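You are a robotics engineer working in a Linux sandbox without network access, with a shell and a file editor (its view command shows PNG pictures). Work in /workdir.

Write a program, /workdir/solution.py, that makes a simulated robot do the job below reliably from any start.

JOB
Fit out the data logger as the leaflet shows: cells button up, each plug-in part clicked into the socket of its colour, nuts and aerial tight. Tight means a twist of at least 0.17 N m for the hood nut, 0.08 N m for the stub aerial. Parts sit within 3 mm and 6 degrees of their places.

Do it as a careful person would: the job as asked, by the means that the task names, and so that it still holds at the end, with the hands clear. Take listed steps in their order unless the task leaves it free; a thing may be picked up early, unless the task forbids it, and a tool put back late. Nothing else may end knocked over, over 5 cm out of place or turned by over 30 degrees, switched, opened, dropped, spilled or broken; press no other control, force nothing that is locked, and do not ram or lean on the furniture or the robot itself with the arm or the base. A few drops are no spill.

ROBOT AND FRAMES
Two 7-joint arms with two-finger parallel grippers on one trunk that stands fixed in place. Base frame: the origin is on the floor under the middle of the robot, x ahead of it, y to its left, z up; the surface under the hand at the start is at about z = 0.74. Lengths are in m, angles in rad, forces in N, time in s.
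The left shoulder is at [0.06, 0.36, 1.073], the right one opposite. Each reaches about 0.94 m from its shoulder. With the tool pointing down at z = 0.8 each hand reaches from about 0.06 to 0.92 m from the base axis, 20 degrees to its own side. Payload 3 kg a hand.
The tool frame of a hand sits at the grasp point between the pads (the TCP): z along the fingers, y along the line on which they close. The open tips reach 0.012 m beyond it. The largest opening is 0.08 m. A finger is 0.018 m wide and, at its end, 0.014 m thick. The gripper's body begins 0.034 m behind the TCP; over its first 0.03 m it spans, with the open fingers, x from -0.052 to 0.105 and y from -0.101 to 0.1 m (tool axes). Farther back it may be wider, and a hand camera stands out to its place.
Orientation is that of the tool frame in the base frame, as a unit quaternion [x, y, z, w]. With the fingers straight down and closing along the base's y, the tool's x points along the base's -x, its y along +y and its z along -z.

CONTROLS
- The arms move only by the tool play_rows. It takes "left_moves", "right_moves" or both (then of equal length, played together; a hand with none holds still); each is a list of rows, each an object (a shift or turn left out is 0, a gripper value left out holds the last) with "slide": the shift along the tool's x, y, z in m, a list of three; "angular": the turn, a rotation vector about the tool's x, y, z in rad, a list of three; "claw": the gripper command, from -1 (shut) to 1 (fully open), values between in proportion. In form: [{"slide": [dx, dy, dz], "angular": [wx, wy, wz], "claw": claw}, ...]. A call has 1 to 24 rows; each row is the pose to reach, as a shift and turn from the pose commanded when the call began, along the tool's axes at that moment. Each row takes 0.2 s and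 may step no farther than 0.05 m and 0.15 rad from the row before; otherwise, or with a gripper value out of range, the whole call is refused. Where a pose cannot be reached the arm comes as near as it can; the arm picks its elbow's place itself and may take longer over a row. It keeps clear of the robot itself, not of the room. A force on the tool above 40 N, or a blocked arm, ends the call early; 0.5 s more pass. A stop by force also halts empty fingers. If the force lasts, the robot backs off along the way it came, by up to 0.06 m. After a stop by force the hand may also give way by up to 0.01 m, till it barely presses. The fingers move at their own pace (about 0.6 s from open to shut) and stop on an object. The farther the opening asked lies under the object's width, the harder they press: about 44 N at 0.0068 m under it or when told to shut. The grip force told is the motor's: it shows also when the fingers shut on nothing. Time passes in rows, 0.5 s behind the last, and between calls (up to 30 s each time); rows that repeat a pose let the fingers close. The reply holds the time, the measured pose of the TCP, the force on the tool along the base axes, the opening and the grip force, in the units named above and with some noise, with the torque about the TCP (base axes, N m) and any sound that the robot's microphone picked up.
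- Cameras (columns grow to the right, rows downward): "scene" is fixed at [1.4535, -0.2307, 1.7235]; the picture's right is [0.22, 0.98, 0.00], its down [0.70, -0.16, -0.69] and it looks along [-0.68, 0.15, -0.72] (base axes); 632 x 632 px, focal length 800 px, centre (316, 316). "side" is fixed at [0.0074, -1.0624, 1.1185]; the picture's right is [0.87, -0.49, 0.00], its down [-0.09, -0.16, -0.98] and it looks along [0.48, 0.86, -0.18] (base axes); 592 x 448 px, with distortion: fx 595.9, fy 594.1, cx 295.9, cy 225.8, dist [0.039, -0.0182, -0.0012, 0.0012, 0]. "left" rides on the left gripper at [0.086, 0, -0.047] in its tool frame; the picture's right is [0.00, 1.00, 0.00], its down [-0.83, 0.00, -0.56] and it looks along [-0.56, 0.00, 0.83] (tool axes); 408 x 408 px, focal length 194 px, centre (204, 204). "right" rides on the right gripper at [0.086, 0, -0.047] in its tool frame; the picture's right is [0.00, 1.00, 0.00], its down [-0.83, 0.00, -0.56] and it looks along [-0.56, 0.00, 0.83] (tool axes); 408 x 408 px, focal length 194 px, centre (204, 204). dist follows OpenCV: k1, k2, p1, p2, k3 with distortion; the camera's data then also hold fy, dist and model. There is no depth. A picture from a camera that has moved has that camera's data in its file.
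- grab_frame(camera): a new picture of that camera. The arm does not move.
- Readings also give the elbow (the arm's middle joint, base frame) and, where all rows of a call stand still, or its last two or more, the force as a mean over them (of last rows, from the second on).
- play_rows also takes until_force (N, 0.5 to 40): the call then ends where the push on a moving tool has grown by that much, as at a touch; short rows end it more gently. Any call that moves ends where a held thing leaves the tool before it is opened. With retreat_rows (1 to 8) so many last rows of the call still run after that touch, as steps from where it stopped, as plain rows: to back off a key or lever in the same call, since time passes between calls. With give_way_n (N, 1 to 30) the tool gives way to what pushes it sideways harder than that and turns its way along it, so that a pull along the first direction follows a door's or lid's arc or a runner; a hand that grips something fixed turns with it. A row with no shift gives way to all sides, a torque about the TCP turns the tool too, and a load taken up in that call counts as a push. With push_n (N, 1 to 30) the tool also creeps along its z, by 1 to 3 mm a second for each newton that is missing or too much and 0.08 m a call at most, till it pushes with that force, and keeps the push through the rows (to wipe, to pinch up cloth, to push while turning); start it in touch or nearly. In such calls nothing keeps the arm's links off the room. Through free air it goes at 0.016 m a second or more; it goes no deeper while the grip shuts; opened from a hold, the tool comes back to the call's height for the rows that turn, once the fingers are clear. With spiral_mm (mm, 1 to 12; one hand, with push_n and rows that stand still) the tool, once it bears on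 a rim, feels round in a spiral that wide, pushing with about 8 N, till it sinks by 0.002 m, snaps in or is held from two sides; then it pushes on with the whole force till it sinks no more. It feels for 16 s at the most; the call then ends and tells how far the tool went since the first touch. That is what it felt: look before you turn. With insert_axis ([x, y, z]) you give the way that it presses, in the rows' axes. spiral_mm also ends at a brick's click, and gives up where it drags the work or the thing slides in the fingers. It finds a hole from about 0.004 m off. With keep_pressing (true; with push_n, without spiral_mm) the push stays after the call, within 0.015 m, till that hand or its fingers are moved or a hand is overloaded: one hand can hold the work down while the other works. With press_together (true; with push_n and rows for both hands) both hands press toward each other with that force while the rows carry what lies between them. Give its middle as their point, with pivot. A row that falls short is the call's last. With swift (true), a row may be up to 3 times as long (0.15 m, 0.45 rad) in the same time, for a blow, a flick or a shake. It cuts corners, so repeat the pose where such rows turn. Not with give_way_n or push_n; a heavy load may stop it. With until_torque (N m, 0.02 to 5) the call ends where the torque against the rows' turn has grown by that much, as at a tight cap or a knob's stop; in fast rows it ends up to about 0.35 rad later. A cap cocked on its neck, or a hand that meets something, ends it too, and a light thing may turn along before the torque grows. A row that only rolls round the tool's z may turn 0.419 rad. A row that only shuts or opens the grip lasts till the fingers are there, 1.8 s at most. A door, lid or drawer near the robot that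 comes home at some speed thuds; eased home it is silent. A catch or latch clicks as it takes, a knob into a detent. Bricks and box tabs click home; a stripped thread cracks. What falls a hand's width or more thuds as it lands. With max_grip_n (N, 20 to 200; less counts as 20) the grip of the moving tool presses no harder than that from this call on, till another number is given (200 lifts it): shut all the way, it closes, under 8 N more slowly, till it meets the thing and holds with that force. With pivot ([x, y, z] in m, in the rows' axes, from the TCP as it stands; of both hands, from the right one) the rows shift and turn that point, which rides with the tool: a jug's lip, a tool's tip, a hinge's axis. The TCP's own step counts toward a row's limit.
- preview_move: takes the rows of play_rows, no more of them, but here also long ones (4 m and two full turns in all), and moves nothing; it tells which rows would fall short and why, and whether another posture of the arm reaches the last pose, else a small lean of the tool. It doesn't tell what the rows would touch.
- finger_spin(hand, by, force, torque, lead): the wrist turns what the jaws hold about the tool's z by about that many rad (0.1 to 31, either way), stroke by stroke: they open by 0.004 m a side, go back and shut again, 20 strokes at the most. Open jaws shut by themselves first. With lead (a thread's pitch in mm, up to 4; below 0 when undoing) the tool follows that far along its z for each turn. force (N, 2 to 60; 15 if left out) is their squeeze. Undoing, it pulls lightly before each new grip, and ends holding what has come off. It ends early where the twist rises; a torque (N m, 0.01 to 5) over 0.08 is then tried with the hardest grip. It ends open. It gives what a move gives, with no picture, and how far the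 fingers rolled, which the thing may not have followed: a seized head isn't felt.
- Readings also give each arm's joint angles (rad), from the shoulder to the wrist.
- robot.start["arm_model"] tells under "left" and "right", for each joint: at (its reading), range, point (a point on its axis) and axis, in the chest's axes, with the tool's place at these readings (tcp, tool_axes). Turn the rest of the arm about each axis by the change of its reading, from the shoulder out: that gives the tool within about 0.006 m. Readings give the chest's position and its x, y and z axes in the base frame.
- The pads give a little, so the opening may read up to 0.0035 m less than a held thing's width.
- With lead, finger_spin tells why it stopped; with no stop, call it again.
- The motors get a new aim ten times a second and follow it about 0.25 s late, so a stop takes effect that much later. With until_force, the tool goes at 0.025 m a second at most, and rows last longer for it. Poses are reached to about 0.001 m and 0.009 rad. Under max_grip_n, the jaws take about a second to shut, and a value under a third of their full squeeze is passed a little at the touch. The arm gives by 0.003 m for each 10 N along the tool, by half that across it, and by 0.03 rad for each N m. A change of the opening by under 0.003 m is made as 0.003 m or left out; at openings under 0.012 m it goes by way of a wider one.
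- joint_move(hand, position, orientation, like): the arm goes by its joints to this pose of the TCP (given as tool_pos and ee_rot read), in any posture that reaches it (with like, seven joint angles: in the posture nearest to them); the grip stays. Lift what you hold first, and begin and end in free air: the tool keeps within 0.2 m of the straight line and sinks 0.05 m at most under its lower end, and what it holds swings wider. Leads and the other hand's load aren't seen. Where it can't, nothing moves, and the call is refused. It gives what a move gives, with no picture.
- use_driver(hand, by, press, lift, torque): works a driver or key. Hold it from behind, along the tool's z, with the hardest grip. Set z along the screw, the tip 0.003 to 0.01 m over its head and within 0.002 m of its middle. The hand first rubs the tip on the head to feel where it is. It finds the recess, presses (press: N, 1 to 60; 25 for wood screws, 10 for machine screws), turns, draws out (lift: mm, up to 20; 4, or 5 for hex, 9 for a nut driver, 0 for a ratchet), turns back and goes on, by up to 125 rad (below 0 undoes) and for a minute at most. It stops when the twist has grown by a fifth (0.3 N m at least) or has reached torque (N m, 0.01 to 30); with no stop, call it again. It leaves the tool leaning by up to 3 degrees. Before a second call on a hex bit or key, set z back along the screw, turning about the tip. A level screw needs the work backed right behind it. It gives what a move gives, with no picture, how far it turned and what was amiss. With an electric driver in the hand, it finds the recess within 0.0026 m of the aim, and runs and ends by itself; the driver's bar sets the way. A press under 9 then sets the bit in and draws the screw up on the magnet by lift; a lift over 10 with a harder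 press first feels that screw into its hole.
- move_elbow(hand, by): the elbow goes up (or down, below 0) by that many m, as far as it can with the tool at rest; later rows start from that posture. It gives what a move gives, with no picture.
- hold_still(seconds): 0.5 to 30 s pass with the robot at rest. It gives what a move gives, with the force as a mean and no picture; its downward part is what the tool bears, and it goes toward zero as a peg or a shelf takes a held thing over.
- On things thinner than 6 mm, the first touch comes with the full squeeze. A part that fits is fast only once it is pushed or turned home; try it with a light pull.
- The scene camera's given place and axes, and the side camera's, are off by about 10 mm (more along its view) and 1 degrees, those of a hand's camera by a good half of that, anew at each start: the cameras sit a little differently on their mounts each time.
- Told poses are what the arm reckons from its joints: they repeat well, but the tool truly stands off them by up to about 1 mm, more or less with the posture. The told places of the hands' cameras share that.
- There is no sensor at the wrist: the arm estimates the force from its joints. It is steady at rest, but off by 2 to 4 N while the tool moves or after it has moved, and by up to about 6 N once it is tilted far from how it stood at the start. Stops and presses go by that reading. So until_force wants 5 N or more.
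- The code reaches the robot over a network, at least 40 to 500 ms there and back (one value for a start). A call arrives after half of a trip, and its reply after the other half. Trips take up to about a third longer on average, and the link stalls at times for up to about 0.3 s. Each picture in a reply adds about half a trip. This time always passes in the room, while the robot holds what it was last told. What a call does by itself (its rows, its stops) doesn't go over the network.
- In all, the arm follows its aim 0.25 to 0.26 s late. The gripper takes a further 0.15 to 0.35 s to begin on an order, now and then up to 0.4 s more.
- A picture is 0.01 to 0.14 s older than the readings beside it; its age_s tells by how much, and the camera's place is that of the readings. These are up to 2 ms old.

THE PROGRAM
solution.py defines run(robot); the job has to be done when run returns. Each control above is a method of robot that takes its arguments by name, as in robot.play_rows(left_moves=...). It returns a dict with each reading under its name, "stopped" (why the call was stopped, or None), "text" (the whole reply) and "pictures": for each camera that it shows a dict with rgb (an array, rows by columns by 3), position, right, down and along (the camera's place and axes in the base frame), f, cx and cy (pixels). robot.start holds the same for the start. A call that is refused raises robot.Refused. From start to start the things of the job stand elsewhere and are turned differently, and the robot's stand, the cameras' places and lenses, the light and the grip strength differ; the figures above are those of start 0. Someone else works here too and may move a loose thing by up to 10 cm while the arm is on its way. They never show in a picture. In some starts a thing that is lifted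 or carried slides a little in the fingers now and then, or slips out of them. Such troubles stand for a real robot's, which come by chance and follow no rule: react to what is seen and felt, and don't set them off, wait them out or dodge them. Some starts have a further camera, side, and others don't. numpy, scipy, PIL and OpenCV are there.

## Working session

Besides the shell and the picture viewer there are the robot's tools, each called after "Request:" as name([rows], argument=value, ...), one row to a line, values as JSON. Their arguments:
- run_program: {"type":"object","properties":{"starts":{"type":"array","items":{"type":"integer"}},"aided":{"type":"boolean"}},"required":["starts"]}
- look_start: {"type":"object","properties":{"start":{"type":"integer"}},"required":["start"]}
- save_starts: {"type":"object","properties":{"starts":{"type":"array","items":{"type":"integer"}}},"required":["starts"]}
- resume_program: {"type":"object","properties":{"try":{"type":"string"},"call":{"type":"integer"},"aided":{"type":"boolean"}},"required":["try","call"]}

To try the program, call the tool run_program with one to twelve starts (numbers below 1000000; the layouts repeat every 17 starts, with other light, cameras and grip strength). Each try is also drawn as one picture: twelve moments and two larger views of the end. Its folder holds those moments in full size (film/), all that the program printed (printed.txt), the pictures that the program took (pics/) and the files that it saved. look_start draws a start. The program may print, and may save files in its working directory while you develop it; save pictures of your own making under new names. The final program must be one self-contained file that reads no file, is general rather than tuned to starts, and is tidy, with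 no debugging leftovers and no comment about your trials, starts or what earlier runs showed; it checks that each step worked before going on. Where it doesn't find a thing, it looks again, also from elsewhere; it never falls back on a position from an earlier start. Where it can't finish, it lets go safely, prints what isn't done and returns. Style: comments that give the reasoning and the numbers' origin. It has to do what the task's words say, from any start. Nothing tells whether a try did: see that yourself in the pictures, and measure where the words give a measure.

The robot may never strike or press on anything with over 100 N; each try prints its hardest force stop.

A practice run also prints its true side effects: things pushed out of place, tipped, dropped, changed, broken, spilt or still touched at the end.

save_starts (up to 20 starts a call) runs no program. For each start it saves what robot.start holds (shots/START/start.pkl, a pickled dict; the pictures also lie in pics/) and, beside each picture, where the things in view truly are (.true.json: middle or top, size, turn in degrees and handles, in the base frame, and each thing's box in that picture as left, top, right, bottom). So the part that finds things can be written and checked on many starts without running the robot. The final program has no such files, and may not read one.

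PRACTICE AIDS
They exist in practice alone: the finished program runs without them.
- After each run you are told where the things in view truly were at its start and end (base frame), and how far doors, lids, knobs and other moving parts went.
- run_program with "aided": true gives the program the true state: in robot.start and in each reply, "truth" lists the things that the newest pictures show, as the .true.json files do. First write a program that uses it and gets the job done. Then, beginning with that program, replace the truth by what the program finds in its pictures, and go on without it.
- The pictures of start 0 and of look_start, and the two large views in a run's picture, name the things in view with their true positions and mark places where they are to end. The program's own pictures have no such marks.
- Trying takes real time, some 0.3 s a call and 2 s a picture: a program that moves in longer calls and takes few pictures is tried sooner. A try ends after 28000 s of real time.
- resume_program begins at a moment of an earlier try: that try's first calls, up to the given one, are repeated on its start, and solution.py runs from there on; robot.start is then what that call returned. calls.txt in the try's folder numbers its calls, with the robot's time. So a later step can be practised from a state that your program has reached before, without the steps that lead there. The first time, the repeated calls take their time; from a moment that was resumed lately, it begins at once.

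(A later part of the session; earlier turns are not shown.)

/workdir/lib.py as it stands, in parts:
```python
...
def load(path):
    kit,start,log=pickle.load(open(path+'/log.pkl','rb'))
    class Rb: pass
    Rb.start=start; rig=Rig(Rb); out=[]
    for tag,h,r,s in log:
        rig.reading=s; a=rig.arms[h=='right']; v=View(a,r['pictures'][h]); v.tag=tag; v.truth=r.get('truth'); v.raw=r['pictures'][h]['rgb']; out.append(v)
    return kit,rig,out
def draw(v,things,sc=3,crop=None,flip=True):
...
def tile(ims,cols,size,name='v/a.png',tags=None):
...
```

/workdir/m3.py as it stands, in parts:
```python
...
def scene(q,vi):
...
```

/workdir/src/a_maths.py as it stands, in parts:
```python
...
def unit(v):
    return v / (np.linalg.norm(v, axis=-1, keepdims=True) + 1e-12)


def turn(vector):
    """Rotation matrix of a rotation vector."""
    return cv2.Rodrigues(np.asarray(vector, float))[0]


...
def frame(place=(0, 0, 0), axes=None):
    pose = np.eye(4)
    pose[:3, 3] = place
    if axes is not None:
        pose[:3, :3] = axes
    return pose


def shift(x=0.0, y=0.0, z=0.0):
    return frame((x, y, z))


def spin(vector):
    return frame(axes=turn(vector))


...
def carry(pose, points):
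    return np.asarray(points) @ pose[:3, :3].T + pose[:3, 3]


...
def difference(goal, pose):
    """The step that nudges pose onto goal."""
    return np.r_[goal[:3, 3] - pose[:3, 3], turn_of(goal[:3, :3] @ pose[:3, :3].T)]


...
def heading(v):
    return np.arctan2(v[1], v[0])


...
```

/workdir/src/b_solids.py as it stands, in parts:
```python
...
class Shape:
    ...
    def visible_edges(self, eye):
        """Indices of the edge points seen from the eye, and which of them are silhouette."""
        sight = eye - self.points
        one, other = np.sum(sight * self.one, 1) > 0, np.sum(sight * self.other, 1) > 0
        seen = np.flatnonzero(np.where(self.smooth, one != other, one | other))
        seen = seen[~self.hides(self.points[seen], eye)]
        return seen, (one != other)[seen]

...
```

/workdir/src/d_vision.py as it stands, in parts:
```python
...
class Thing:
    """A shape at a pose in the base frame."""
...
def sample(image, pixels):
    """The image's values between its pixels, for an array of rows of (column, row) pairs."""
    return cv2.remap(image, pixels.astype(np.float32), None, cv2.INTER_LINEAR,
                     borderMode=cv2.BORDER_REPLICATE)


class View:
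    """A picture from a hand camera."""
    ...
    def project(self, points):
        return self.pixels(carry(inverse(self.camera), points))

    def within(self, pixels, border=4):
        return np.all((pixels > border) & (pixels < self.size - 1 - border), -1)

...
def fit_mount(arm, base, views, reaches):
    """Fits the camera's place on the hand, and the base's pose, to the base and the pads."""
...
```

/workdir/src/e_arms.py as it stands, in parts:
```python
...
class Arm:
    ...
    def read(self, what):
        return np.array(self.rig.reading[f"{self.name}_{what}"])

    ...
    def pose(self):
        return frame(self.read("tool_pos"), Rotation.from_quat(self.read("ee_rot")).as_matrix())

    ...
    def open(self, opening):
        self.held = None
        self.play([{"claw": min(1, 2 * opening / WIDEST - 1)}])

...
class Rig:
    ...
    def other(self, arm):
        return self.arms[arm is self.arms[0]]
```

```bash
cd /workdir; cat src/c_kit.py src/d_vision.py lib.py
```

```text
# ---------------------------------------------------------------- the kit and the hand
# All sizes are in mm, measured in close-up pictures. The kit's frame lies on the mat under the
# middle of the base, x toward the leaflet. A part's z is its axis, upward when it is fitted.

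CUPS = [(36, y) for y in (80, 40, 0, -40)]
RING = (36, -80)
STUDS = [(0, 111), (0, -111)]
MAT_THICKNESS = 10 * MM

BASE = Shape(
    [box(144, 260, (0, 8), "white", plain=True)]
    + [box(14, 262, (0, 14), "white", (x, 0), plain=True) for x in (-73, 73)]
    + [box(160, 14, (0, 14), "white", (0, y), plain=True) for y in (-131, 131)]
    + [rod(33.8, (8, 22.8), "black", at) for at in CUPS]
    + [rod(27, (22, 22.8), "black", at, mark=True) for at in CUPS]
    + [rod(27.5, (8, 19), "orange", RING), rod(20.6, (18, 19), "orange", RING, mark=True)]
    + [box(47.6, 9.6, (8, 19.2), "black", (-32, y)) for y in (-91, 0, 91)]
    + [rod(4, (19, 25), "silver", (-18, y), plain=True) for y in (-91, 91)]
    + [rod(12, (8, 69), "silver", at) for at in STUDS]
    + [rod(5.8, (69, 85.5), "silver", at) for at in STUDS], spacing=5 * MM)

# Empty holders for the plug-in parts, and the two bars on which the board lies at first.
FIXTURES = Shape(
    [box(12.5, length, (0, 9), "silver", at) for at, length in (
        ((-75, -210), 17.4), ((-75, -255), 17.4), ((-75, -300), 20.4), ((-20, -210), 17.4),
        ((-20, -255), 14.4), ((-20, -300), 17.4), ((35, -255), 26.4))]
    + [box(36, 6, (0, 12), "silver", (147, y), plain=True) for y in (-60, 60)])

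MAT = Shape([box(315, 710, (-10, 0), "mat", (32.5, -5), plain=True)], spacing=20 * MM)

# The leaflet leans back by 30 degrees; slabs stand in for its slope.
LEAFLET = Shape([box(200, 430, (-10, z), "white", (307 + 0.577 * (z - 12), 0), plain=True)
                 for z in range(2, 266, 12)])

# Each socket's place along the board and its length, from the board's middle.
SOCKETS = {"red": (72, 17.4), "yellow": (49, 17.4), "white": (26, 17.4), "blue": (3, 17.4),
           "pink": (-19, 14.4), "black": (-42, 20.2), "silver": (-70, 26.3)}
SOCKET_X, SOCKET_TOP = -6, 11.2


@lru_cache(maxsize=None)
def hand_shape(opening):
    """The hand in its tool frame, at an opening given in whole tenths of a millimetre."""
    solids = [box(42, 202, (-112, -34), "white", plain=True),
              box(26, 32, (-82, -45), "black", (-40, 0), plain=True),
              box(38, 28, (-84, -47), "black", (95, 0), plain=True),
              box(60, 12, (-98, -66), "black", (50, 0), plain=True)]
    for side in (-1, 1):
        face = opening / 20
        solids += [box(18, 9, (-5, 10.3), "black", (0, side * (face + 4.7))),
                   box(18, 5, (-6, 11), "white", (0, side * (face + 11.6)), plain=True),
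                   box(18, 6, (-24, -6), "white", (0, side * (face + 11.2)), foot=(22, 10),
                       foot_at=(0, side * (face + 21)), plain=True),
                   box(22, 16, (-34, -24), "white", (0, side * (face + 18)), plain=True)]
    return Shape(solids)


class Kind:
    """A sort of loose part.

    grip: the TCP's height on the axis and the width between the pads when it is fitted.
    foot: the height up to which a giving hand may cover it, and its width and thickness there.
    waist: the height of its thickest piece, that piece's width, thickness and length.
    """

    def __init__(self, name, solids, grip, foot=None, waist=None, rests=(), spacing=3 * MM):
        self.name, self.shape = name, Shape(solids, spacing)
        self.colour = max(self.shape.solids, key=lambda solid: solid.radius).colour
        self.is_round = all(solid.smooth for solid in solids)
        self.grip, self.foot, self.waist = (np.array(v or ()) * MM for v in (grip, foot, waist))
        self.bottom, self.top = self.shape.corners[:, 2].min(), self.shape.corners[:, 2].max()
        self.rests = [np.eye(3)] + [turn(np.array(rest) * DEG) for rest in rests]


ON_FACE, ON_SIDE, ON_HEAD = (90, 0, 0), (0, 90, 0), (180, 0, 0)


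def plug_in(name, colour, width, length, tongue="black"):
    """A plug or module: a body 12 mm thick on a tongue 8.4 mm long."""
    tip = -length / 2
    shoulder = tip + 8.4
    solids = [box(width - 0.3, 11.6, (shoulder, length / 2), colour),
              box(width - 5, 6, (tip, shoulder), tongue)]
    # The fingertips (12 mm beyond the TCP) stay 3 mm above the socket.
    return Kind(name, solids, grip=(shoulder + 15, 12), foot=(shoulder - 1.5, width - 5, 6),
                waist=(4.2, width, 12, length - 8.4), rests=(ON_FACE, ON_SIDE, ON_HEAD))


CELL = Kind("cell", [rod(26, (-25, 11), "purple"), rod(26, (11, 23), "white"),
                     rod(8, (23, 25), "silver", plain=True)],
            grip=(23, 26), foot=(4, 26, 26), waist=(0, 26, 26, 48), rests=(ON_FACE, ON_HEAD))
CANISTER = Kind("desiccant canister", [rod(19.8, (-18, 9.7), "orange"), rod(20, (9.7, 17.6), "white")],
                grip=(18, 20), foot=(2, 20, 20), waist=(0, 20, 20, 36), rests=(ON_FACE, ON_HEAD))
PLUGS = [plug_in(f"{colour} plug", colour, 16, 25) for colour in ("blue", "white", "yellow", "red")]
MODULES = [plug_in("radio module", "silver", 25, 36), plug_in("memory module", "black", 19, 32),
           plug_in("fuse", "pink", 13, 22, tongue="gold")]
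NUT = Kind("nut", [rod(14.6, (-10, -1), "black"), rod(25, (-1, 9.8), "black")],
           grip=(10, 24), foot=(-2.5, 14.5, 14.5), waist=(4.5, 24, 24, 11), rests=(ON_FACE, ON_HEAD))
AERIAL = Kind("aerial", [rod(23, (-33, -19.5), "black"), rod(16, (-19.5, -16.5), "black", foot=23),
                         rod(11.8, (-16.5, 31), "black", foot=16),
                         rod(6, (31, 34), "black", foot=11.8, plain=True)],
              grip=(17, 13), foot=(2, 15, 15), waist=(-4, 15, 15, 24), rests=(ON_FACE, (96, 0, 0)))
BOARD = Kind("circuit board",
             [box(50.4, 194, (0, 2), "green")]
             + [box(12.5, length, (2, SOCKET_TOP), colour, (SOCKET_X, y))
                for colour, (y, length) in SOCKETS.items()]
             + [rod(5.7, (1, 2), "black", (14, y), mark=True) for y in (-91, 91)],
             grip=(16.5, 12.5), spacing=4 * MM)
# The hood's walls are see-through, so that only its top makes good edges.
HOOD = Kind("hood",
            [box(144, 260, (0, 63), "clear", plain=True), box(144, 260, (63, 65), "white", plain=True),
             box(144, 260, (64, 65), "white", mark=True), box(24, 54.3, (65, 82.4), "black"),
             rod(7.5, (82.4, 92.4), "gold")]
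            + [rod(7.8, (64, 65), "black", at, mark=True) for at in STUDS],
            grip=(79, 26), spacing=6 * MM)


# ---------------------------------------------------------------- pictures

COLOURS = dict.fromkeys("mat table clear white silver black red yellow blue pink purple orange gold green".split())


class Thing:
    """A shape at a pose in the base frame."""

    def __init__(self, shape, pose):
        self.shape, self.pose = shape, pose

    def hides(self, points, eye):
        back = inverse(self.pose)
        return self.shape.hides(carry(back, points), carry(back, eye))


def sample(image, pixels):
    """The image's values between its pixels, for an array of rows of (column, row) pairs."""
    return cv2.remap(image, pixels.astype(np.float32), None, cv2.INTER_LINEAR,
                     borderMode=cv2.BORDER_REPLICATE)


class View:
    """A picture from a hand camera."""

    def __init__(self, arm, picture):
        self.arm = arm
        # The camera's told axes have more digits than the tool's quaternion.
        axes = told_pose(picture)[:3, :3] @ arm.told_mount[:3, :3].T
        self.tool = frame(arm.pose[:3, 3], axes)
        self.hand = Thing(hand_shape(round(arm.width * 1e4)), self.tool)
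        self.f, self.centre = picture["f"], np.array([picture["cx"], picture["cy"]]) - 0.5
        self.rgb = cv2.GaussianBlur(np.asarray(picture["rgb"], np.float32), (0, 0), 0.7)
        self.size = np.array(self.rgb.shape[1::-1])

    @property
    def camera(self):
        return self.tool @ self.arm.mount

    @property
    def eye(self):
        return self.camera[:3, 3]

    def pixels(self, local):
        """Where points given in the camera's frame show."""
        return local[..., :2] / np.maximum(local[..., 2:], 5 * MM) * self.f + self.centre

    def project(self, points):
        return self.pixels(carry(inverse(self.camera), points))

    def within(self, pixels, border=4):
        return np.all((pixels > border) & (pixels < self.size - 1 - border), -1)

    def outline(self, solid, pose):
        return cv2.convexHull(np.round(self.project(carry(pose, solid.corners))).astype(np.int32))

    def nearest_edges(self, points, tangents, reach):
        """Looks across each projected edge point for the edge in the picture.

        Gives the direction looked along, how many pixels off the edge lies and how sure it is.
        """
        pixels = self.project(points)
        along = unit(self.project(points + 0.1 * MM * tangents) - pixels)
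        across = along[:, ::-1] * (-1, 1)
        steps = np.arange(-reach - 1, reach + 1.01, 0.5)
        line = pixels[:, None] + steps[:, None] * across[:, None]
        profile = sum(sample(self.rgb, line + k * along[:, None]) for k in (-1, 0, 1)) / 3
        slope = np.linalg.norm(profile[:, 2:] - profile[:, :-2], axis=2)
        # The same contrast makes a smaller step in a dark place.
        strength = slope[:, 1:-1] / (0.04 * profile[:, 2:-2].mean(2) + 4)
        peak = (slope[:, 1:-1] >= slope[:, 2:]) & (slope[:, 1:-1] > slope[:, :-2])
        merit = peak * strength / (strength + 2) * np.exp(-(steps[2:-2] / reach) ** 2)
        rows, best = np.arange(len(points)), merit.argmax(1)
        before, top, after = (slope[rows, best + k] for k in range(3))
        fine = np.clip(0.25 * (before - after) / np.minimum(before - 2 * top + after, -1e-6), -1, 1)
        strength = strength[rows, best] * peak[rows, best]
        return across, steps[best + 2] + fine, strength ** 2 / (strength ** 2 + 1)


def edge_equations(thing, view, reach, screens):
    """For each visible edge point: its place, its pixel shift per metre, its offset and weight."""
    shape, eye = thing.shape, view.eye
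    seen, outline = shape.visible_edges(carry(inverse(thing.pose), eye))
    points = carry(thing.pose, shape.points[seen])
    keep = view.within(view.project(points))
    for screen in screens:
        if screen is not thing:
            keep &= ~screen.hides(points, eye)
    seen, outline, points = seen[keep], outline[keep], points[keep]
    if not len(seen):
        return points, points, np.zeros(0), np.zeros(0)
    tangents = shape.tangents[seen] @ thing.pose[:3, :3].T
    across, offsets, sure = view.nearest_edges(points, tangents, reach)
    local = carry(inverse(view.camera), points)
    rates = np.c_[across, -np.sum(across * local[:, :2], 1) / local[:, 2]] * view.f / local[:, 2:]
    # Neighbouring points share their errors: a stretch of about six pixels counts once.
    stretch = shape.lengths[seen] * np.linalg.norm(np.cross(tangents, unit(points - eye)), axis=1)
    weights = sure * np.where(outline, 1, 0.5) * np.minimum(stretch * view.f / local[:, 2] / 6, 1)
    return points, rates @ view.camera[:3, :3].T, offsets, weights


def robust_step(rows, offsets, weights, prior, drift, reach):
    """Least squares that discounts stray edges; prior and drift hold the unknowns near their start."""
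    step = np.zeros(len(drift))
    for _ in range(6):
        trust = weights / (1 + ((offsets - rows @ step) / (0.3 * reach)) ** 2) / 0.5 ** 2
        step = np.linalg.solve(rows.T @ (rows * trust[:, None]) + prior,
                               rows.T @ (offsets * trust) - prior @ drift)
    return step


def leeway(shifts, turns, axes=np.eye(3)):
    """Information matrix of a pose that may be off by so many mm and degrees along these axes."""
    sigmas = np.r_[np.broadcast_to(shifts, 3) * MM, np.broadcast_to(turns, 3) * DEG]
    both = np.kron(np.eye(2), axes)
    return both @ np.diag(sigmas ** -2.0) @ both.T


def fit_edges(thing, views, prior, screens=(), reaches=(3, 2, 1.5), anchor=None):
    """Moves the thing until its edges lie on those in the pictures."""
    anchor = thing.pose if anchor is None else anchor
    for reach in reaches:
        found = [edge_equations(thing, view, reach, [view.hand, *screens]) for view in views]
        points, rates, offsets, weights = map(np.concatenate, zip(*found))
        rows = np.c_[rates, np.cross(points - thing.pose[:3, 3], rates)]
        step = robust_step(rows, offsets, weights, prior, difference(thing.pose, anchor), reach)
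        thing.pose = nudged(thing.pose, step)


def fit_mount(arm, base, views, reaches):
    """Fits the camera's place on the hand, and the base's pose, to the base and the pads."""
    prior = np.zeros((12, 12))
    prior[:6, :6], prior[6:, 6:] = leeway(20, (0.05, 0.05, 5)), leeway(10, 1.5)
    anchor = base.pose
    for reach in reaches:
        found = []
        for view, on_hand in itertools.product(views, (False, True)):
            thing = view.hand if on_hand else base
            points, rates, offsets, weights = edge_equations(thing, view, reach, [view.hand])
            of_base = np.c_[rates, np.cross(points - base.pose[:3, 3], rates)] * (not on_hand)
            of_mount = -np.c_[rates, np.cross(points - view.eye, rates)]
            found.append((np.c_[of_base, of_mount @ np.kron(np.eye(2), view.tool[:3, :3])],
                          offsets, weights))
        drift = np.r_[difference(base.pose, anchor), difference(arm.mount, arm.told_mount)]
        step = robust_step(*map(np.concatenate, zip(*found)), prior, drift, reach)
        base.pose, arm.mount = nudged(base.pose, step[:6]), nudged(arm.mount, step[6:])
# offline helpers: loads src/*.py into this namespace
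import glob,pickle,time,sys
for _f in sorted(glob.glob('/workdir/src/*.py')): exec(compile(open(_f).read(),_f,'exec'))
np.set_printoptions(precision=2,suppress=True,linewidth=170)
def load(path):
    kit,start,log=pickle.load(open(path+'/log.pkl','rb'))
    class Rb: pass
    Rb.start=start; rig=Rig(Rb); out=[]
    for tag,h,r,s in log:
        rig.reading=s; a=rig.arms[h=='right']; v=View(a,r['pictures'][h]); v.tag=tag; v.truth=r.get('truth'); v.raw=r['pictures'][h]['rgb']; out.append(v)
    return kit,rig,out
def draw(v,things,sc=3,crop=None,flip=True):
    im=cv2.resize(v.raw[:,:,::-1],None,fx=sc,fy=sc,interpolation=cv2.INTER_CUBIC).copy()
    for t in things:
        i,_=t.shape.visible_edges(carry(inverse(t.pose),v.eye))
        for p in v.project(carry(t.pose,t.shape.points[i])):
            if abs(p).max()<2000: cv2.circle(im,tuple(np.round((p+0.5)*sc-0.5).astype(int)),1 if sc>2.5 else 0,(0,255,0),-1)
    if crop is not None:
        c=v.project(crop[0]); r=crop[1]*v.f/np.linalg.norm(crop[0]-v.eye)
        im=cv2.getRectSubPix(im,(int(2*r*sc),int(2*r*sc)),tuple(np.clip(c,0,407)*sc))
    return im[::-1,::-1] if flip else im
def tile(ims,cols,size,name='v/a.png',tags=None):
    o=[]
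    for i,im in enumerate(ims):
        k=min(size/im.shape[1],size/im.shape[0]); r=cv2.resize(im,None,fx=k,fy=k,interpolation=cv2.INTER_AREA if k<1 else cv2.INTER_LINEAR)[:size,:size]
        if r.ndim==2: r=np.dstack([r]*3)
        c=np.zeros((size,size,3),np.uint8); c[:r.shape[0],:r.shape[1]]=r
        if tags: cv2.putText(c,str(tags[i]),(3,14),0,0.45,(0,255,255),1)
        o.append(c)
    while len(o)%cols: o.append(o[0]*0)
    cv2.imwrite('/workdir/'+name,np.vstack([np.hstack(o[i:i+cols]) for i in range(0,len(o),cols)]))
```

```bash
cd /workdir; cat src/e_arms.py; cat collect.py
```

```text
# ---------------------------------------------------------------- arms

class Trouble(Exception):
    """A step went wrong in a way that a fresh look and another attempt may mend."""


class Dropped(Trouble):
    """The held part has left the fingers."""


class Blocked(Trouble):
    """The arm met something, or could not get where it was sent."""


WIDEST = 80 * MM
LEAST_BEND = 0.8   # the elbow is straight at 0.47 rad; this leaves a centimetre of reach spare


def told_pose(picture):
    axes = np.transpose([picture["right"], picture["down"], picture["along"]])
    return frame(picture["position"], Rotation.from_matrix(axes).as_matrix())


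def lean_and_yaw(pose):
    """Splits a hand's attitude into a turn about the vertical and then a lean from straight down."""
    lean = swing(-Z, pose[:3, 2])
    return turn_of(lean), heading((lean.T @ pose[:3, :3] @ DOWN)[:, 0])


class Arm:
    """One arm: its readings, its kinematics and its moves."""

    def __init__(self, rig, name):
        self.rig, self.name = rig, name
        self.side = 1 if name == "left" else -1
        start = rig.reading
        model = start["arm_model"][name]
        chest = frame(start["chest position"], np.transpose(start["chest axes"]))
        self.at = np.array(model["at"])
        self.lowest, self.highest = np.transpose(model["range"]) + np.array([[0.08], [-0.08]])
        self.pivots = carry(chest, model["point"])
        self.axes = unit(np.array(model["axis"]) @ chest[:3, :3].T)
        axes = Rotation.from_matrix(np.transpose(model["tool_axes"])).as_matrix()
        self.tool_at = chest @ frame(model["tcp"], axes)
        self.shoulder = self.pivots[1]
        self.told_mount = inverse(self.pose) @ told_pose(start["pictures"][name])
        self.mount = self.told_mount   # the camera in the tool frame, until it is calibrated
        self.held = None   # the part in the fingers
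        self.hold = None   # its pose in the tool frame

    def read(self, what):
        return np.array(self.rig.reading[f"{self.name}_{what}"])

    @property
    def pose(self):
        return frame(self.read("tool_pos"), Rotation.from_quat(self.read("ee_rot")).as_matrix())

    @property
    def width(self):
        return float(self.read("width"))

    def bearing(self, place):
        return heading(place - self.shoulder)

    def forward(self, joints):
        """The tool's pose and Jacobian at these joint angles."""
        moved, axes, pivots = np.eye(4), [], []
        for axis, pivot, angle in zip(self.axes, self.pivots, joints - self.at):
            axes.append(moved[:3, :3] @ axis)
            pivots.append(carry(moved, pivot))
            rotation = turn(axis * angle)
            moved = moved @ frame(pivot - rotation @ pivot, rotation)
        pose = moved @ self.tool_at
        return pose, np.hstack([np.cross(axes, pose[:3, 3] - pivots), axes]).T

    def solve(self, pose):
        """Joint angles for a pose with the elbow up, as the arm carries it; None if out of reach."""
        wrist = pose[:3, 3] - 0.2 * pose[:3, 2]
        if np.linalg.norm(wrist - self.shoulder) > 0.85:
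            return None
        bearing = self.bearing(wrist)
        middle = (self.lowest[6] + self.highest[6]) / 2
        roll = middle + wrapped(lean_and_yaw(pose)[1] - bearing - middle)
        joints = np.array([bearing * self.axes[0, 2], 0.2, 0, 2, 0, 1, roll])
        for _ in range(30):
            joints = np.clip(joints, self.lowest, self.highest)
            reached, jacobian = self.forward(joints)
            error = difference(pose, reached)
            if np.linalg.norm(error[:3]) < 1 * MM and np.linalg.norm(error[3:]) < 0.01:
                return joints if joints[3] > LEAST_BEND else None
            # The third joint swings the elbow out sideways, so it is used least.
            freedom = jacobian * np.array([1, 1, 0.05, 1, 1, 1, 1])
            step = freedom.T @ np.linalg.solve(freedom @ jacobian.T + 1e-4 * np.eye(6), error)
            joints = joints + step * min(1, 0.4 / abs(step).max())
        return None

    def wound_yaw(self, pose, joints):
        """The hand's yaw, counted as far round as the last joint has gone."""
        rough = joints[6] + self.bearing(pose[:3, 3] - 0.2 * pose[:3, 2])
        return rough + wrapped(lean_and_yaw(pose)[1] - rough)

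    def between(self, start, goal):
        """A straight path as a function of 0..1, turning the way round that the wrist allows."""
        (lean, yaw), (last_lean, last_yaw) = lean_and_yaw(start), lean_and_yaw(goal)
        turning = wrapped(last_yaw - yaw)
        joints = self.solve(goal) if abs(turning) > 20 * DEG else None
        if joints is not None:
            turning = self.wound_yaw(goal, joints) - self.wound_yaw(start, self.read("joint angles"))

        def path(t):
            return frame(start[:3, 3] + t * (goal[:3, 3] - start[:3, 3]),
                         turn(lean + t * (last_lean - lean)) @ turn((yaw + t * turning) * Z) @ DOWN)
        return path, abs(turning) + np.linalg.norm(last_lean - lean)

    def play(self, rows, **options):
        """Plays rows, and raises if the arm was stopped by anything but what was asked for."""
        reply = self.rig.call("play_rows", **{f"{self.name}_moves": rows}, **options)
        why = reply["stopped"] or ""
        if self.held and self.width < self.held.kind.thinnest - 4 * MM:
            raise Dropped(f"the {self.held.name} left the fingers")
        if why and not options:
            raise Blocked(why)
        return reply

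    def move(self, goal, speed=0.2, opening=None, **options):
        """Goes straight to the goal; returns why it stopped early, where options ask for a stop."""
        start = self.pose
        path, angle = self.between(start, goal)
        # Rows take 0.2 s and may turn 0.15 rad; the first and the last are half as long.
        count = int(max(distance(start, goal) / (0.2 * speed), angle / 0.135)) + 1
        times = np.r_[(np.arange(count) + 0.5) / count, 1]
        claw = {} if opening is None else {"claw": min(1, 2 * opening / WIDEST - 1)}
        origin = start
        for stretch in np.array_split(times, (len(times) + 19) // 20):
            steps = [inverse(origin) @ path(t) for t in stretch]
            reply = self.play([dict(slide=s[:3, 3].tolist(), angular=turn_of(s).tolist(), **claw)
                               for s in steps], **options)
            if reply["stopped"]:
                return reply["stopped"]
            origin = path(stretch[-1])
        if not options and not self.is_at(goal, 6 * MM):
            raise Blocked(f"the {self.name} arm fell short")
        return None

    def is_at(self, goal, within):
        error = difference(goal, self.pose)
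        return np.linalg.norm(error[:3]) < within and np.linalg.norm(error[3:]) < 0.05

    def open(self, opening):
        self.held = None
        self.play([{"claw": min(1, 2 * opening / WIDEST - 1)}])

    def shut(self):
        # A limit above the full squeeze takes nothing from it, but the jaws meet the part gently.
        self.play([{"claw": -1}], max_grip_n=80)


class Rig:
    """The robot: both arms and the newest readings."""

    def __init__(self, robot):
        self.robot, self.reading = robot, robot.start
        self.arms = [Arm(self, "left"), Arm(self, "right")]

    def call(self, control, **arguments):
        self.reading = getattr(self.robot, control)(**arguments)
        return self.reading

    def other(self, arm):
        return self.arms[arm is self.arms[0]]
import sys,pickle; sys.path.insert(0,'/workdir')
exec(open('/workdir/src/a_maths.py').read())
MOUNT=frame((0.0865,0,-0.047),Rotation.from_matrix(np.array([[0,1,0],[-0.8264,0,-0.5631],[-0.5631,0,0.8264]]).T).as_matrix())
exec(open('/workdir/src/e_arms.py').read())
def aimed(target,yaw,pitch,dist):
    h=hand_pose((0,0,0),yaw,pitch); c=h@MOUNT
    return frame(target-c[:3,2]*dist-c[:3,3],h[:3,:3])
def run(robot):
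    rig=Rig(robot); L,R=rig.arms; log=[]
    tr=robot.start['truth']
    b=[t for t in tr if 'board' in t['name']][0]['centre']; kit=np.array([b[0]-0.147,b[1],0.75])
    def snap(a,tag,goal=None):
        if goal is not None:
            q=a.solve(goal)
            if q is None: print('no ik',tag); return
            try: a.move(goal)
            except Blocked as e: print(tag,e)
            e0=difference(goal,a.pose)
        rig.call('hold_still',seconds=0.5)
        if goal is not None: print(tag,np.round(e0*1000,1),np.round(difference(goal,a.pose)*1000,1),np.round(q-a.read('joint angles'),2))
        r=robot.grab_frame(camera=a.name); log.append((tag,a.name,r,rig.reading))
    rest=lambda a: hand_pose((0.33,0.42*a.side,1.0))
    snap(L,'start'); snap(R,'start')
    R.move(rest(R))
    for y,p,d,o in((0,15,.27,(0,0)),(50,15,.22,(0,0)),(-50,15,.22,(0,0)),(-100,15,.22,(0,0))):
        snap(L,'base',aimed(kit+[o[0],o[1],0],y*DEG,p*DEG,d))
    snap(L,'hood',aimed(kit+[0.035,0.265,0.06],-40*DEG,15*DEG,.26))
    snap(L,'hood',aimed(kit+[0.035,0.265,0.06],20*DEG,15*DEG,.26))
    L.move(rest(L))
    for y,p,d in((100,15,.22),(50,15,.22),(0,10,.25)):
        snap(R,'base',aimed(kit+[0,-0.03,0],y*DEG,p*DEG,d))
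    for x,y,p in((-.13,-.18,20),(.02,-.18,15),(.17,-.2,0),(.17,-.36,0),(.02,-.37,15),(-.13,-.37,20)):
        snap(R,'survey',aimed(kit+[x,y,0],0,p*DEG,.25))
    rng=np.random.default_rng(int(abs(robot.start['left_tool_pos'][0])*1e4))
    cs=[np.array(t['centre']) for t in tr if 'board' not in t['name'] and 'logger' not in t['name'] and t['centre'][1]<kit[1]]
    pick=[c for c,t in zip(cs,[t for t in tr if 'board' not in t['name'] and 'logger' not in t['name'] and t['centre'][1]<kit[1]]) if 'modu' in t['name']]+[cs[i] for i in rng.choice(len(cs),2,replace=False)]
    for c in sorted(pick,key=lambda c:c[0]):
        for dx,dy in((-.06,.06),(-.06,-.06),(.03,0)):
            for p in(15,0,-15,-30):
                h=hand_pose((0,0,0),0,p*DEG); cam=np.array([c[0]+dx+min(p,0)*0.003,c[1]+dy,0.89+max(0,-p)*0.001+ (0.02 if c[1]>kit[1]-0.2 else 0)])
                h[:3,3]=cam-(h@MOUNT)[:3,3]
                if R.solve(h) is not None and h[2,3]>0.845: snap(R,'close',h); break
    pickle.dump((kit,robot.start,log),open('log.pkl','wb'))
```

View /workdir/start0/pics/000_scene.png

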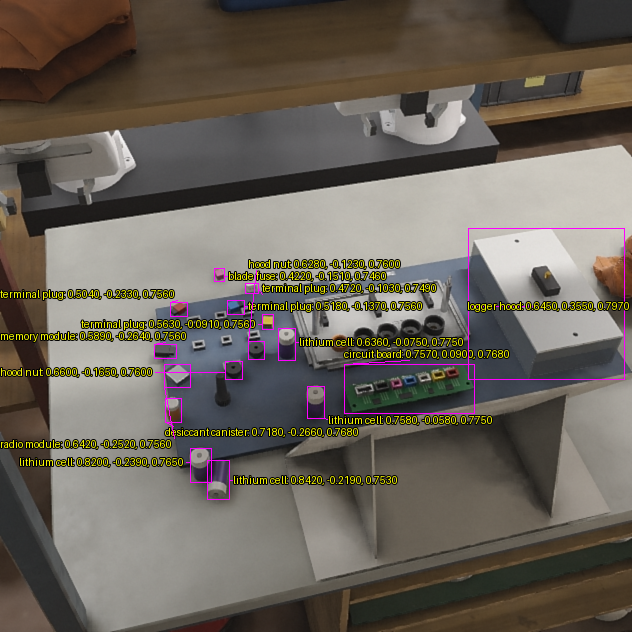

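```bash
cd /workdir; cat > t1.py <<'E'
from lib import *
kit,rig,vs=load('runs/009_start4')
print(kit,[v.tag for v in vs])
tile([v.raw[::-1,::-1,::-1] for v in vs if v.tag in('start','base','hood','survey')][:16],4,400,tags=[v.tag for v in vs])
for t in vs[12].truth: print(t)
E
python t1.py
```

```text
[0.61 0.09 0.75] ['start', 'start', 'base', 'base', 'base', 'base', 'hood', 'hood', 'base', 'base', 'base', 'survey', 'survey', 'survey', 'survey', 'survey', 'survey', 'close', 'close', 'close', 'close', 'close', 'close', 'close', 'close', 'close', 'close', 'close', 'close']
{'name': 'lithium cell', 'centre': [0.785, -0.135, 0.775], 'size': [0.026, 0.026, 0.05], 'yaw': -104.0, 'tilt': 0, 'foot_top_z': [0.75, 0.8]}
{'name': 'lithium cell', 'centre': [0.632, -0.074, 0.775], 'size': [0.026, 0.026, 0.05], 'yaw': 67.0, 'tilt': 0, 'foot_top_z': [0.75, 0.8]}
{'name': 'lithium cell', 'centre': [0.765, -0.185, 0.775], 'size': [0.026, 0.026, 0.05], 'yaw': -90.0, 'tilt': 0, 'foot_top_z': [0.75, 0.8]}
{'name': 'lithium cell', 'centre': [0.802, -0.261, 0.775], 'size': [0.026, 0.026, 0.05], 'yaw': -88.0, 'tilt': 0, 'foot_top_z': [0.75, 0.8]}
{'name': 'desiccant canister', 'centre': [0.679, -0.196, 0.768], 'size': [0.02, 0.02, 0.036], 'yaw': -114.0, 'tilt': 0, 'foot_top_z': [0.75, 0.786]}
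{'name': 'circuit board', 'centre': [0.757, 0.09, 0.768], 'size': [0.194, 0.05, 0.011], 'yaw': -90.0, 'tilt': 0, 'foot_top_z': [0.762, 0.773]}
{'name': 'logger hood', 'centre': [0.705, 0.398, 0.796], 'size': [0.26, 0.144, 0.094], 'yaw': -2.0, 'tilt': 4, 'foot_top_z': [0.74, 0.852]}
{'name': 'terminal plug', 'centre': [0.504, -0.221, 0.756], 'size': [0.016, 0.012, 0.025], 'yaw': -12.0, 'tilt': 90, 'foot_top_z': [0.75, 0.762]}
{'name': 'terminal plug', 'centre': [0.558, -0.129, 0.756], 'size': [0.016, 0.012, 0.025], 'yaw': 100.0, 'tilt': 90, 'foot_top_z': [0.75, 0.762]}
{'name': 'terminal plug', 'centre': [0.59, -0.12, 0.763], 'size': [0.016, 0.012, 0.025], 'yaw': -90.0, 'tilt': 0, 'foot_top_z': [0.751, 0.776]}
{'name': 'terminal plug', 'centre': [0.468, -0.114, 0.746], 'size': [0.016, 0.012, 0.025], 'yaw': -48.0, 'tilt': 90, 'foot_top_z': [0.74, 0.752]}
{'name': 'blade fuse', 'centre': [0.543, -0.089, 0.756], 'size': [0.013, 0.012, 0.022], 'yaw': -179.0, 'tilt': 90, 'foot_top_z': [0.75, 0.762]}
{'name': 'memory module', 'centre': [0.568, -0.294, 0.746], 'size': [0.019, 0.012, 0.032], 'yaw': 143.0, 'tilt': 90, 'foot_top_z': [0.74, 0.752]}
{'name': 'radio module', 'centre': [0.697, -0.152, 0.756], 'size': [0.025, 0.012, 0.036], 'yaw': -63.0, 'tilt': 90, 'foot_top_z': [0.75, 0.762]}
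{'name': 'hood nut', 'centre': [0.692, -0.102, 0.76], 'size': [0.023, 0.023, 0.02], 'yaw': -137.0, 'tilt': 0, 'foot_top_z': [0.75, 0.77]}
{'name': 'hood nut', 'centre': [0.72, -0.227, 0.76], 'size': [0.023, 0.023, 0.02], 'yaw': -179.0, 'tilt': 0, 'foot_top_z': [0.75, 0.77]}
```

View /workdir/v/a.png

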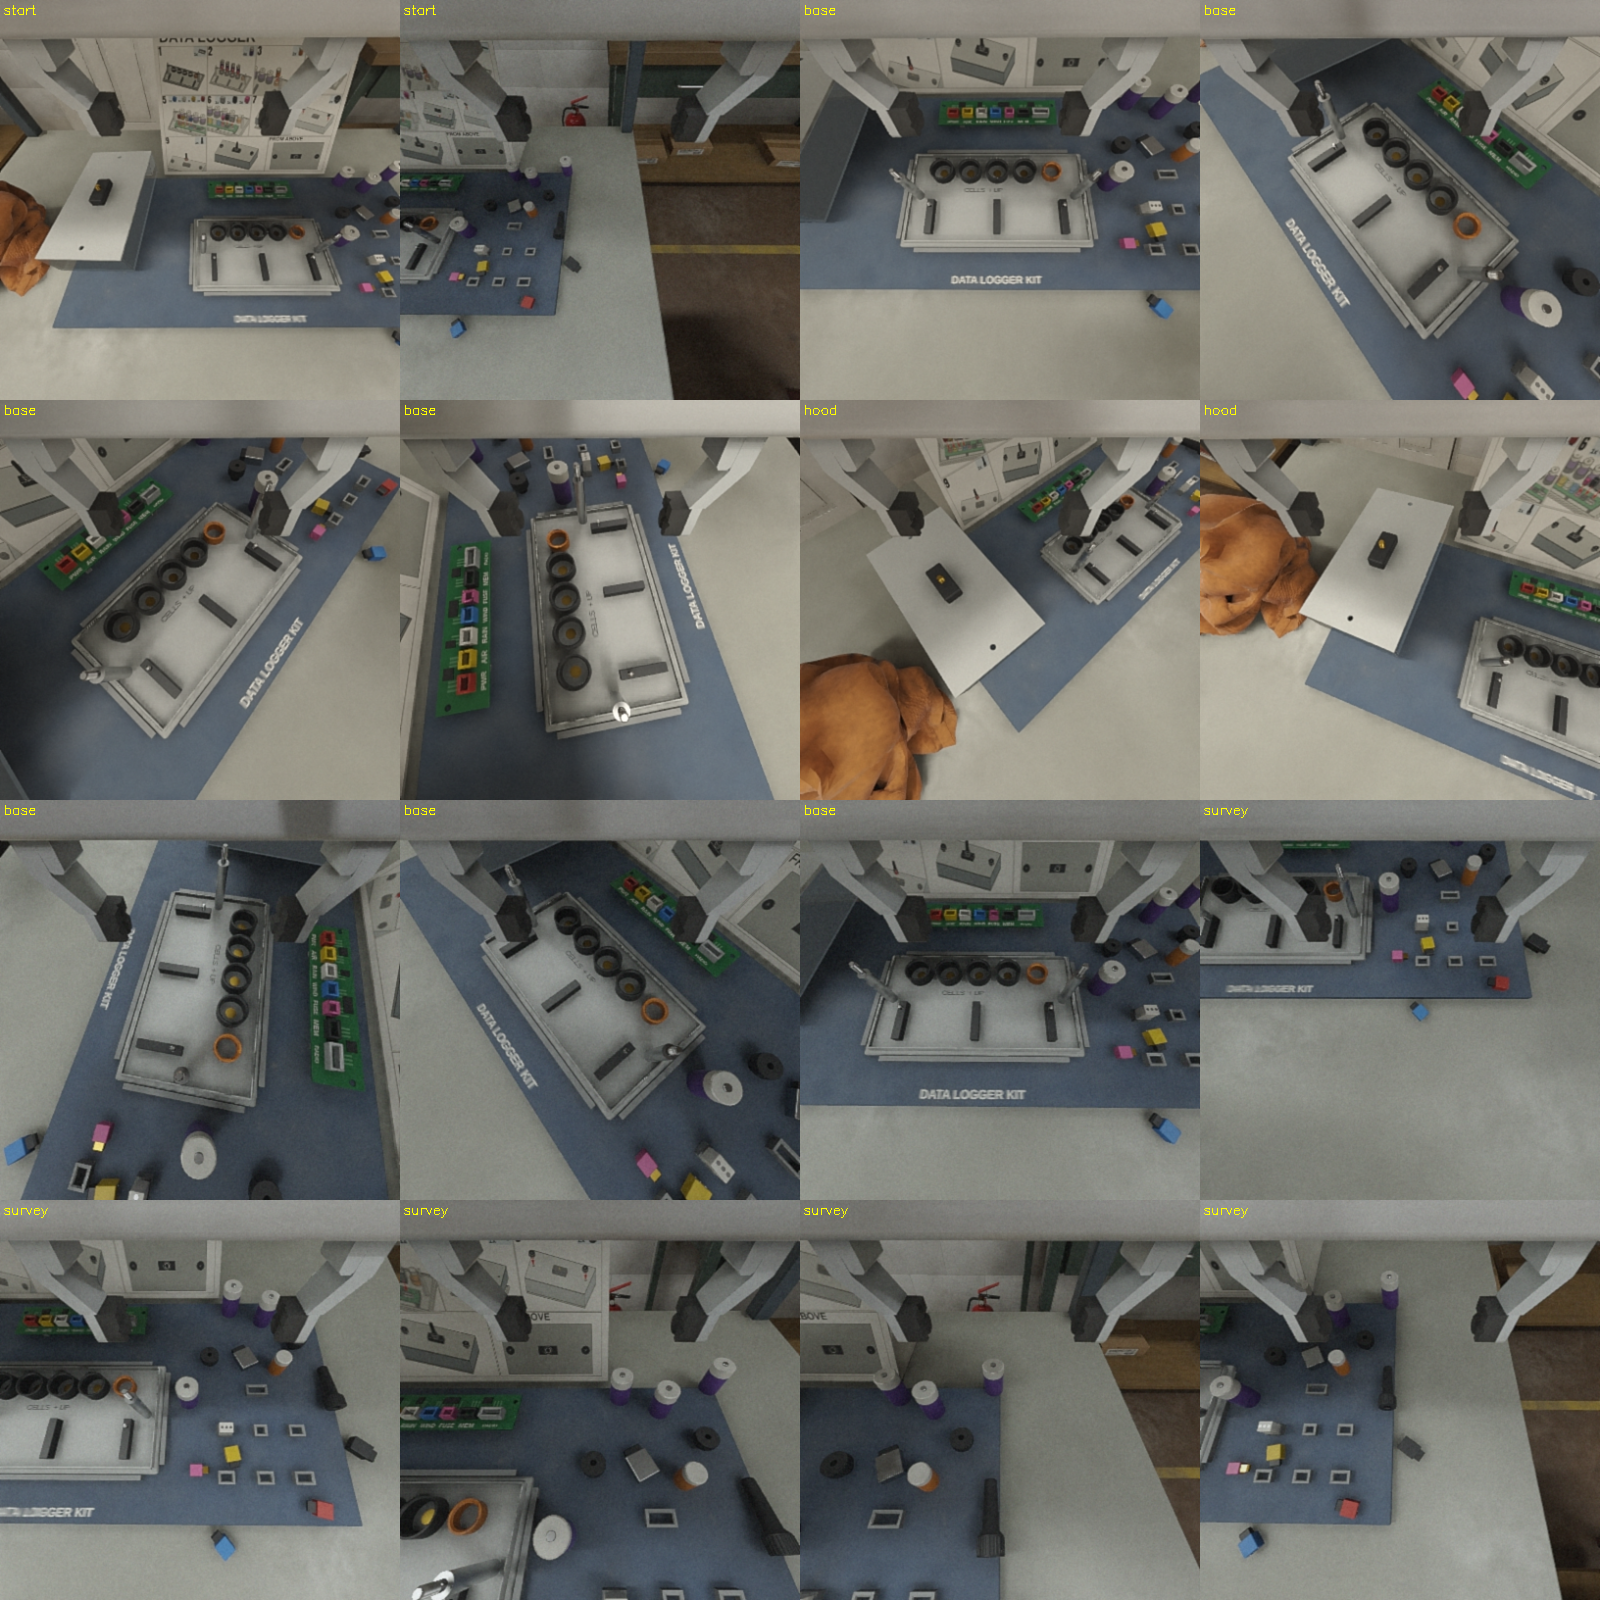

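```bash
cd /workdir; ls shots; cat > src/f_calib.py <<'E'


# ---------------------------------------------------------------- finding the kit

TABLE_Z = 0.74   # "about", by the task; the fit of the base may move it a little


def rough_kit(view):
    """Slides a drawing of the base over the picture, redrawn as from above; gives (match, pose)."""
    step, reach = 3 * MM, 160
    level = TABLE_Z + MAT_THICKNESS
    origin = np.array([0.65, 0.0]) - reach * step
    grid = np.dstack(np.meshgrid(*[np.arange(2 * reach)] * 2)) * step + origin
    pixels = view.project(np.dstack([grid, np.full(grid.shape[:2], level + 16 * MM)]))
    plan = sample(view.rgb, pixels)
    plan[~view.within(pixels, 0)] = plan.mean((0, 1))
    best = (-1, None)
    for yaw in np.arange(-30, 31, 3) * DEG:
        drawing = np.full((121, 81, 3), PAINT["mat"], np.float32)
        for solid in BASE.solids:
            corners = carry(spin(yaw * Z), solid.upper)[:, :2] / step + (40, 60)
            cv2.fillConvexPoly(drawing, np.round(corners * 8).astype(np.int32),
                               PAINT[solid.colour], shift=3)
        match = cv2.matchTemplate(plan, cv2.GaussianBlur(drawing, (0, 0), 1), cv2.TM_CCOEFF_NORMED)
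        _, top, _, corner = cv2.minMaxLoc(match)
        if top > best[0]:
            best = top, frame((*origin + step * np.add(corner, (40, 60)), level), turn(yaw * Z))
    return best


PAINT = dict(mat=(60, 75, 95), white=(150, 150, 145), black=(35, 35, 35), orange=(150, 80, 30), silver=(130, 130, 130))


def rough_mount(arm, views):
    """Shifts the camera on the hand until the dark pads lie where they show in all the views."""
    grey = cv2.GaussianBlur(np.mean([np.log(v.rgb.mean(2) + 8) for v in views], 0), (0, 0), 1)
    view, pads = views[0], views[0].hand.shape
    seen, outline = pads.visible_edges(arm.mount[:3, 3])
    seen = seen[outline]
    outward = unit(pads.one[seen] + pads.other[seen]) * 0.8 * MM
    best = arm.mount
    for span, count in ((14 * MM, 15), (2 * MM, 9)):
        shifts = np.array(list(itertools.product(np.linspace(-span, span, count), repeat=3)))
        inside, outside = (
            sample(grey, view.pixels((points - best[:3, 3] - shifts[:, None]) @ best[:3, :3]))
            for points in (pads.points[seen] - outward, pads.points[seen] + outward))
        best = shift(*shifts[np.tanh(2 * (outside - inside)).sum(1).argmax()]) @ best
    arm.mount = best
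E
cat > t2.py <<'E'
from lib import *
import os,json
for n in sorted(map(int,os.listdir('shots'))):
    st=pickle.load(open(f'shots/{n}/start.pkl','rb'))
    class Rb: start=st
    rig=Rig(Rb); a=rig.arms[0]; v=View(a,st['pictures']['left'])
    t0=time.time(); m,p=rough_kit(v)
    tr=json.load(open(glob.glob(f'shots/{n}/pics/*scene.true.json')[0])) if glob.glob(f'shots/{n}/pics/*scene.true.json') else None
    if tr is None: tr=json.load(open(glob.glob(f'shots/{n}/*scene*.true.json')[0]))
    tr=tr if isinstance(tr,list) else list(tr.values())[0]
    b=[t for t in tr if 'board' in t['name']][0]['centre']
    m2,p2=rough_kit(View(rig.arms[1],st['pictures']['right']))
    print(n,round(m,2),(p[:2,3]-np.array(b[:2])+(0.147,0))*1000,round(heading(p[:,0])/DEG),round(time.time()-t0,2),'| right',round(m2,2),(p2[:2,3]-np.array(b[:2])+(0.147,0))*1000)
E
ls shots/0 shots/0/pics; python t2.py
```

```text
0
1
10
11
12
13
14
15
16
2
3
4
5
6
7
8
9
shots/0:
pics
start.pkl

shots/0/pics:
000_left.json
000_left.png
000_left.true.json
000_right.json
000_right.png
000_right.true.json
000_scene.json
000_scene.png
000_scene.true.json
000_side.json
000_side.png
000_side.true.jsonTraceback (most recent call last):
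  File "/workdir/t2.py", line 11, in <module>
    b=[t for t in tr if 'board' in t['name']][0]['centre']
                  ^^
TypeError: 'float' object is not iterable
```

```bash
cd /workdir; head -c 600 shots/0/pics/000_scene.true.json; sed -i "s/tr=tr if isinstance(tr,list) else list(tr.values())\[0\]/tr=[x for x in tr.values() if isinstance(x,list) and x and isinstance(x[0],dict)][0]/" t2.py; python t2.py
```

```text
{"time_s": 0.0, "things": [{"name": "lithium cell", "centre": [0.758, -0.058, 0.775], "size": [0.026, 0.026, 0.05], "yaw": -147.0, "tilt": 0, "foot_top_z": [0.75, 0.8], "box": [307, 386, 324, 418]}, {"name": "lithium cell", "centre": [0.636, -0.075, 0.775], "size": [0.026, 0.026, 0.05], "yaw": 53.0, "tilt": 0, "foot_top_z": [0.75, 0.8], "box": [278, 328, 295, 360]}, {"name": "lithium cell", "centre": [0.842, -0.219, 0.753], "size": [0.026, 0.026, 0.05], "yaw": -106.0, "tilt": 90, "foot_top_z": [0.737, 0.768], "box": [207, 460, 229, 499]}, {"name": "lithium cell", "centre": [0.82, -0.239, 0.7650 0.62 [-5. -9.] 0 0.46 | right 0.44 [ 280. -390.]
1 0.62 [1. 3.] 0 0.46 | right 0.5 [-2.  0.]
2 0.44 [ 2. -6.] 0 0.45 | right 0.47 [-235. -381.]
3 0.59 [7. 1.] 0 0.42 | right 0.42 [397. 103.]
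4 0.49 [7. 9.] -3 0.44 | right 0.45 [-140. -390.]
5 0.58 [7. 3.] 0 0.44 | right 0.5 [-215. -150.]
6 0.56 [2. 1.] 0 0.45 | right 0.46 [-226. -224.]
7 0.51 [1. 3.] -3 0.39 | right 0.53 [1. 0.]
8 0.59 [-11.  -8.] -3 0.38 | right 0.42 [-20. -26.]
9 0.58 [ 10. -10.] 0 0.43 | right 0.34 [388.  -4.]
10 0.48 [-7.  3.] 0 0.42 | right 0.48 [-208. -381.]
11 0.65 [-5.  3.] 0 0.42 | right 0.48 [4. 3.]
12 0.69 [ 0. -1.] 0 0.42 | right 0.68 [ 6. -1.]
13 0.67 [5. 7.] 0 0.42 | right 0.56 [ 8. -5.]
14 0.59 [0. 5.] 3 0.42 | right 0.51 [-6. -7.]
15 0.56 [-1.  6.] 0 0.42 | right 0.48 [-232. -180.]
16 0.59 [-5. -5.] -3 0.41 | right 0.47 [-2. -2.]
```

```bash
cd /workdir; python - <<'E'
s=open('src/f_calib.py').read()
s=s.replace('''    plan[~view.within(pixels, 0)] = plan.mean((0, 1))
''','''    plan = relief(plan) * view.within(pixels, 0)[..., None]
''')
s=s.replace("cv2.GaussianBlur(drawing, (0, 0), 1), cv2.TM","relief(cv2.GaussianBlur(drawing, (0, 0), 1)), cv2.TM")
s=s.replace('''def rough_kit''','''def relief(rgb):
    """Local contrast in brightness and in blueness, which the light hardly changes."""
    logs = np.log(rgb + 8)
    both = np.dstack([logs.mean(2), 1.5 * (logs[..., 2] - logs[..., 0])])
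    return np.tanh(2 * (both - cv2.GaussianBlur(both, (0, 0), 7)))


def rough_kit''')
open('src/f_calib.py','w').write(s)
E
python t2.py
```

```text
0 0.64 [-5. -9.] 0 0.33 | right 0.25 [-212. -264.]
1 0.56 [1. 3.] 0 0.3 | right 0.56 [-2.  3.]
2 0.62 [ 2. -3.] 0 0.3 | right 0.47 [-4. -6.]
3 0.56 [7. 1.] 0 0.31 | right 0.23 [-221. -263.]
4 0.5 [7. 9.] 0 0.31 | right 0.33 [  1. -15.]
5 0.59 [7. 3.] 0 0.3 | right 0.58 [ 1. -9.]
6 0.6 [2. 1.] 0 0.32 | right 0.51 [-10.   1.]
7 0.41 [-2.  3.] -3 0.31 | right 0.53 [-2.  0.]
8 0.58 [-11.  -5.] -3 0.3 | right 0.46 [-17. -23.]
9 0.66 [  7. -10.] 0 0.29 | right 0.32 [  7. -19.]
10 0.52 [-7.  3.] 0 0.28 | right 0.31 [-10.   3.]
11 0.6 [-5.  3.] 0 0.29 | right 0.49 [4. 3.]
12 0.59 [-3. -1.] 0 0.29 | right 0.61 [ 6. -1.]
13 0.62 [5. 7.] 0 0.28 | right 0.55 [ 5. -5.]
14 0.53 [0. 5.] 0 0.29 | right 0.61 [-9. -7.]
15 0.62 [2. 3.] 0 0.28 | right 0.54 [ 2. -3.]
16 0.64 [-5. -5.] 0 0.29 | right 0.53 [-2.  1.]
```

```bash
cd /workdir; cat > t3.py <<'E'
from lib import *
ims=[]
for n in (2,4,7,9,11,14):
    kit,rig,vs=load(f'runs/009_start{n}')
    for a in rig.arms:
        mine=[v for v in vs if v.arm is a and v.tag in('start','base','hood','survey')]
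        bv=[v for v in mine if v.tag=='base']
        t0=time.time(); rough_mount(a,mine); d0=difference(a.mount,a.told_mount)*1000; t1=time.time()
        found=[rough_kit(v) for v in bv]
        base=Thing(BASE,max(found,key=lambda f:f[0])[1])
        fit_mount(a,base,bv,(6,5,4,3,2,2,1.5,1.5))
        print(n,a.name,d0[:3],'->',difference(a.mount,a.told_mount)*1000,'base',(base.pose[:3,3]-kit)*1000,round(heading(base.pose[:,0])/DEG,2),np.round([f[0] for f in found],2),round(t1-t0,1),round(time.time()-t1,1))
        ims.append(draw(bv[1],[base,bv[1].hand],2))
tile(ims[:4],2,800)
E
python t3.py
```

```text
Traceback (most recent call last):
  File "/workdir/t3.py", line 8, in <module>
    t0=time.time(); rough_mount(a,mine); d0=difference(a.mount,a.told_mount)*1000; t1=time.time()
                    ~~~~~~~~~~~^^^^^^^^
  File "/workdir/src/f_calib.py", line 51, in rough_mount
    inside, outside = (
    ^^^^^^^^^^^^^^^
  File "/workdir/src/f_calib.py", line 52, in <genexpr>
    sample(grey, view.pixels((points - best[:3, 3] - shifts[:, None]) @ best[:3, :3]))
    ~~~~~~^^^^^^^^^^^^^^^^^^^^^^^^^^^^^^^^^^^^^^^^^^^^^^^^^^^^^^^^^^^^^^^^^^^^^^^^^^^^
  File "/workdir/src/d_vision.py", line 21, in sample
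    return cv2.remap(image, pixels.astype(np.float32), None, cv2.INTER_LINEAR,
           ~~~~~~~~~^^^^^^^^^^^^^^^^^^^^^^^^^^^^^^^^^^^^^^^^^^^^^^^^^^^^^^^^^^
cv2.error: OpenCV(4.12.0) /io/opencv/modules/imgproc/src/imgwarp.cpp:1703: error: (-215:Assertion failed) !_map1.empty() in function 'remap'
```

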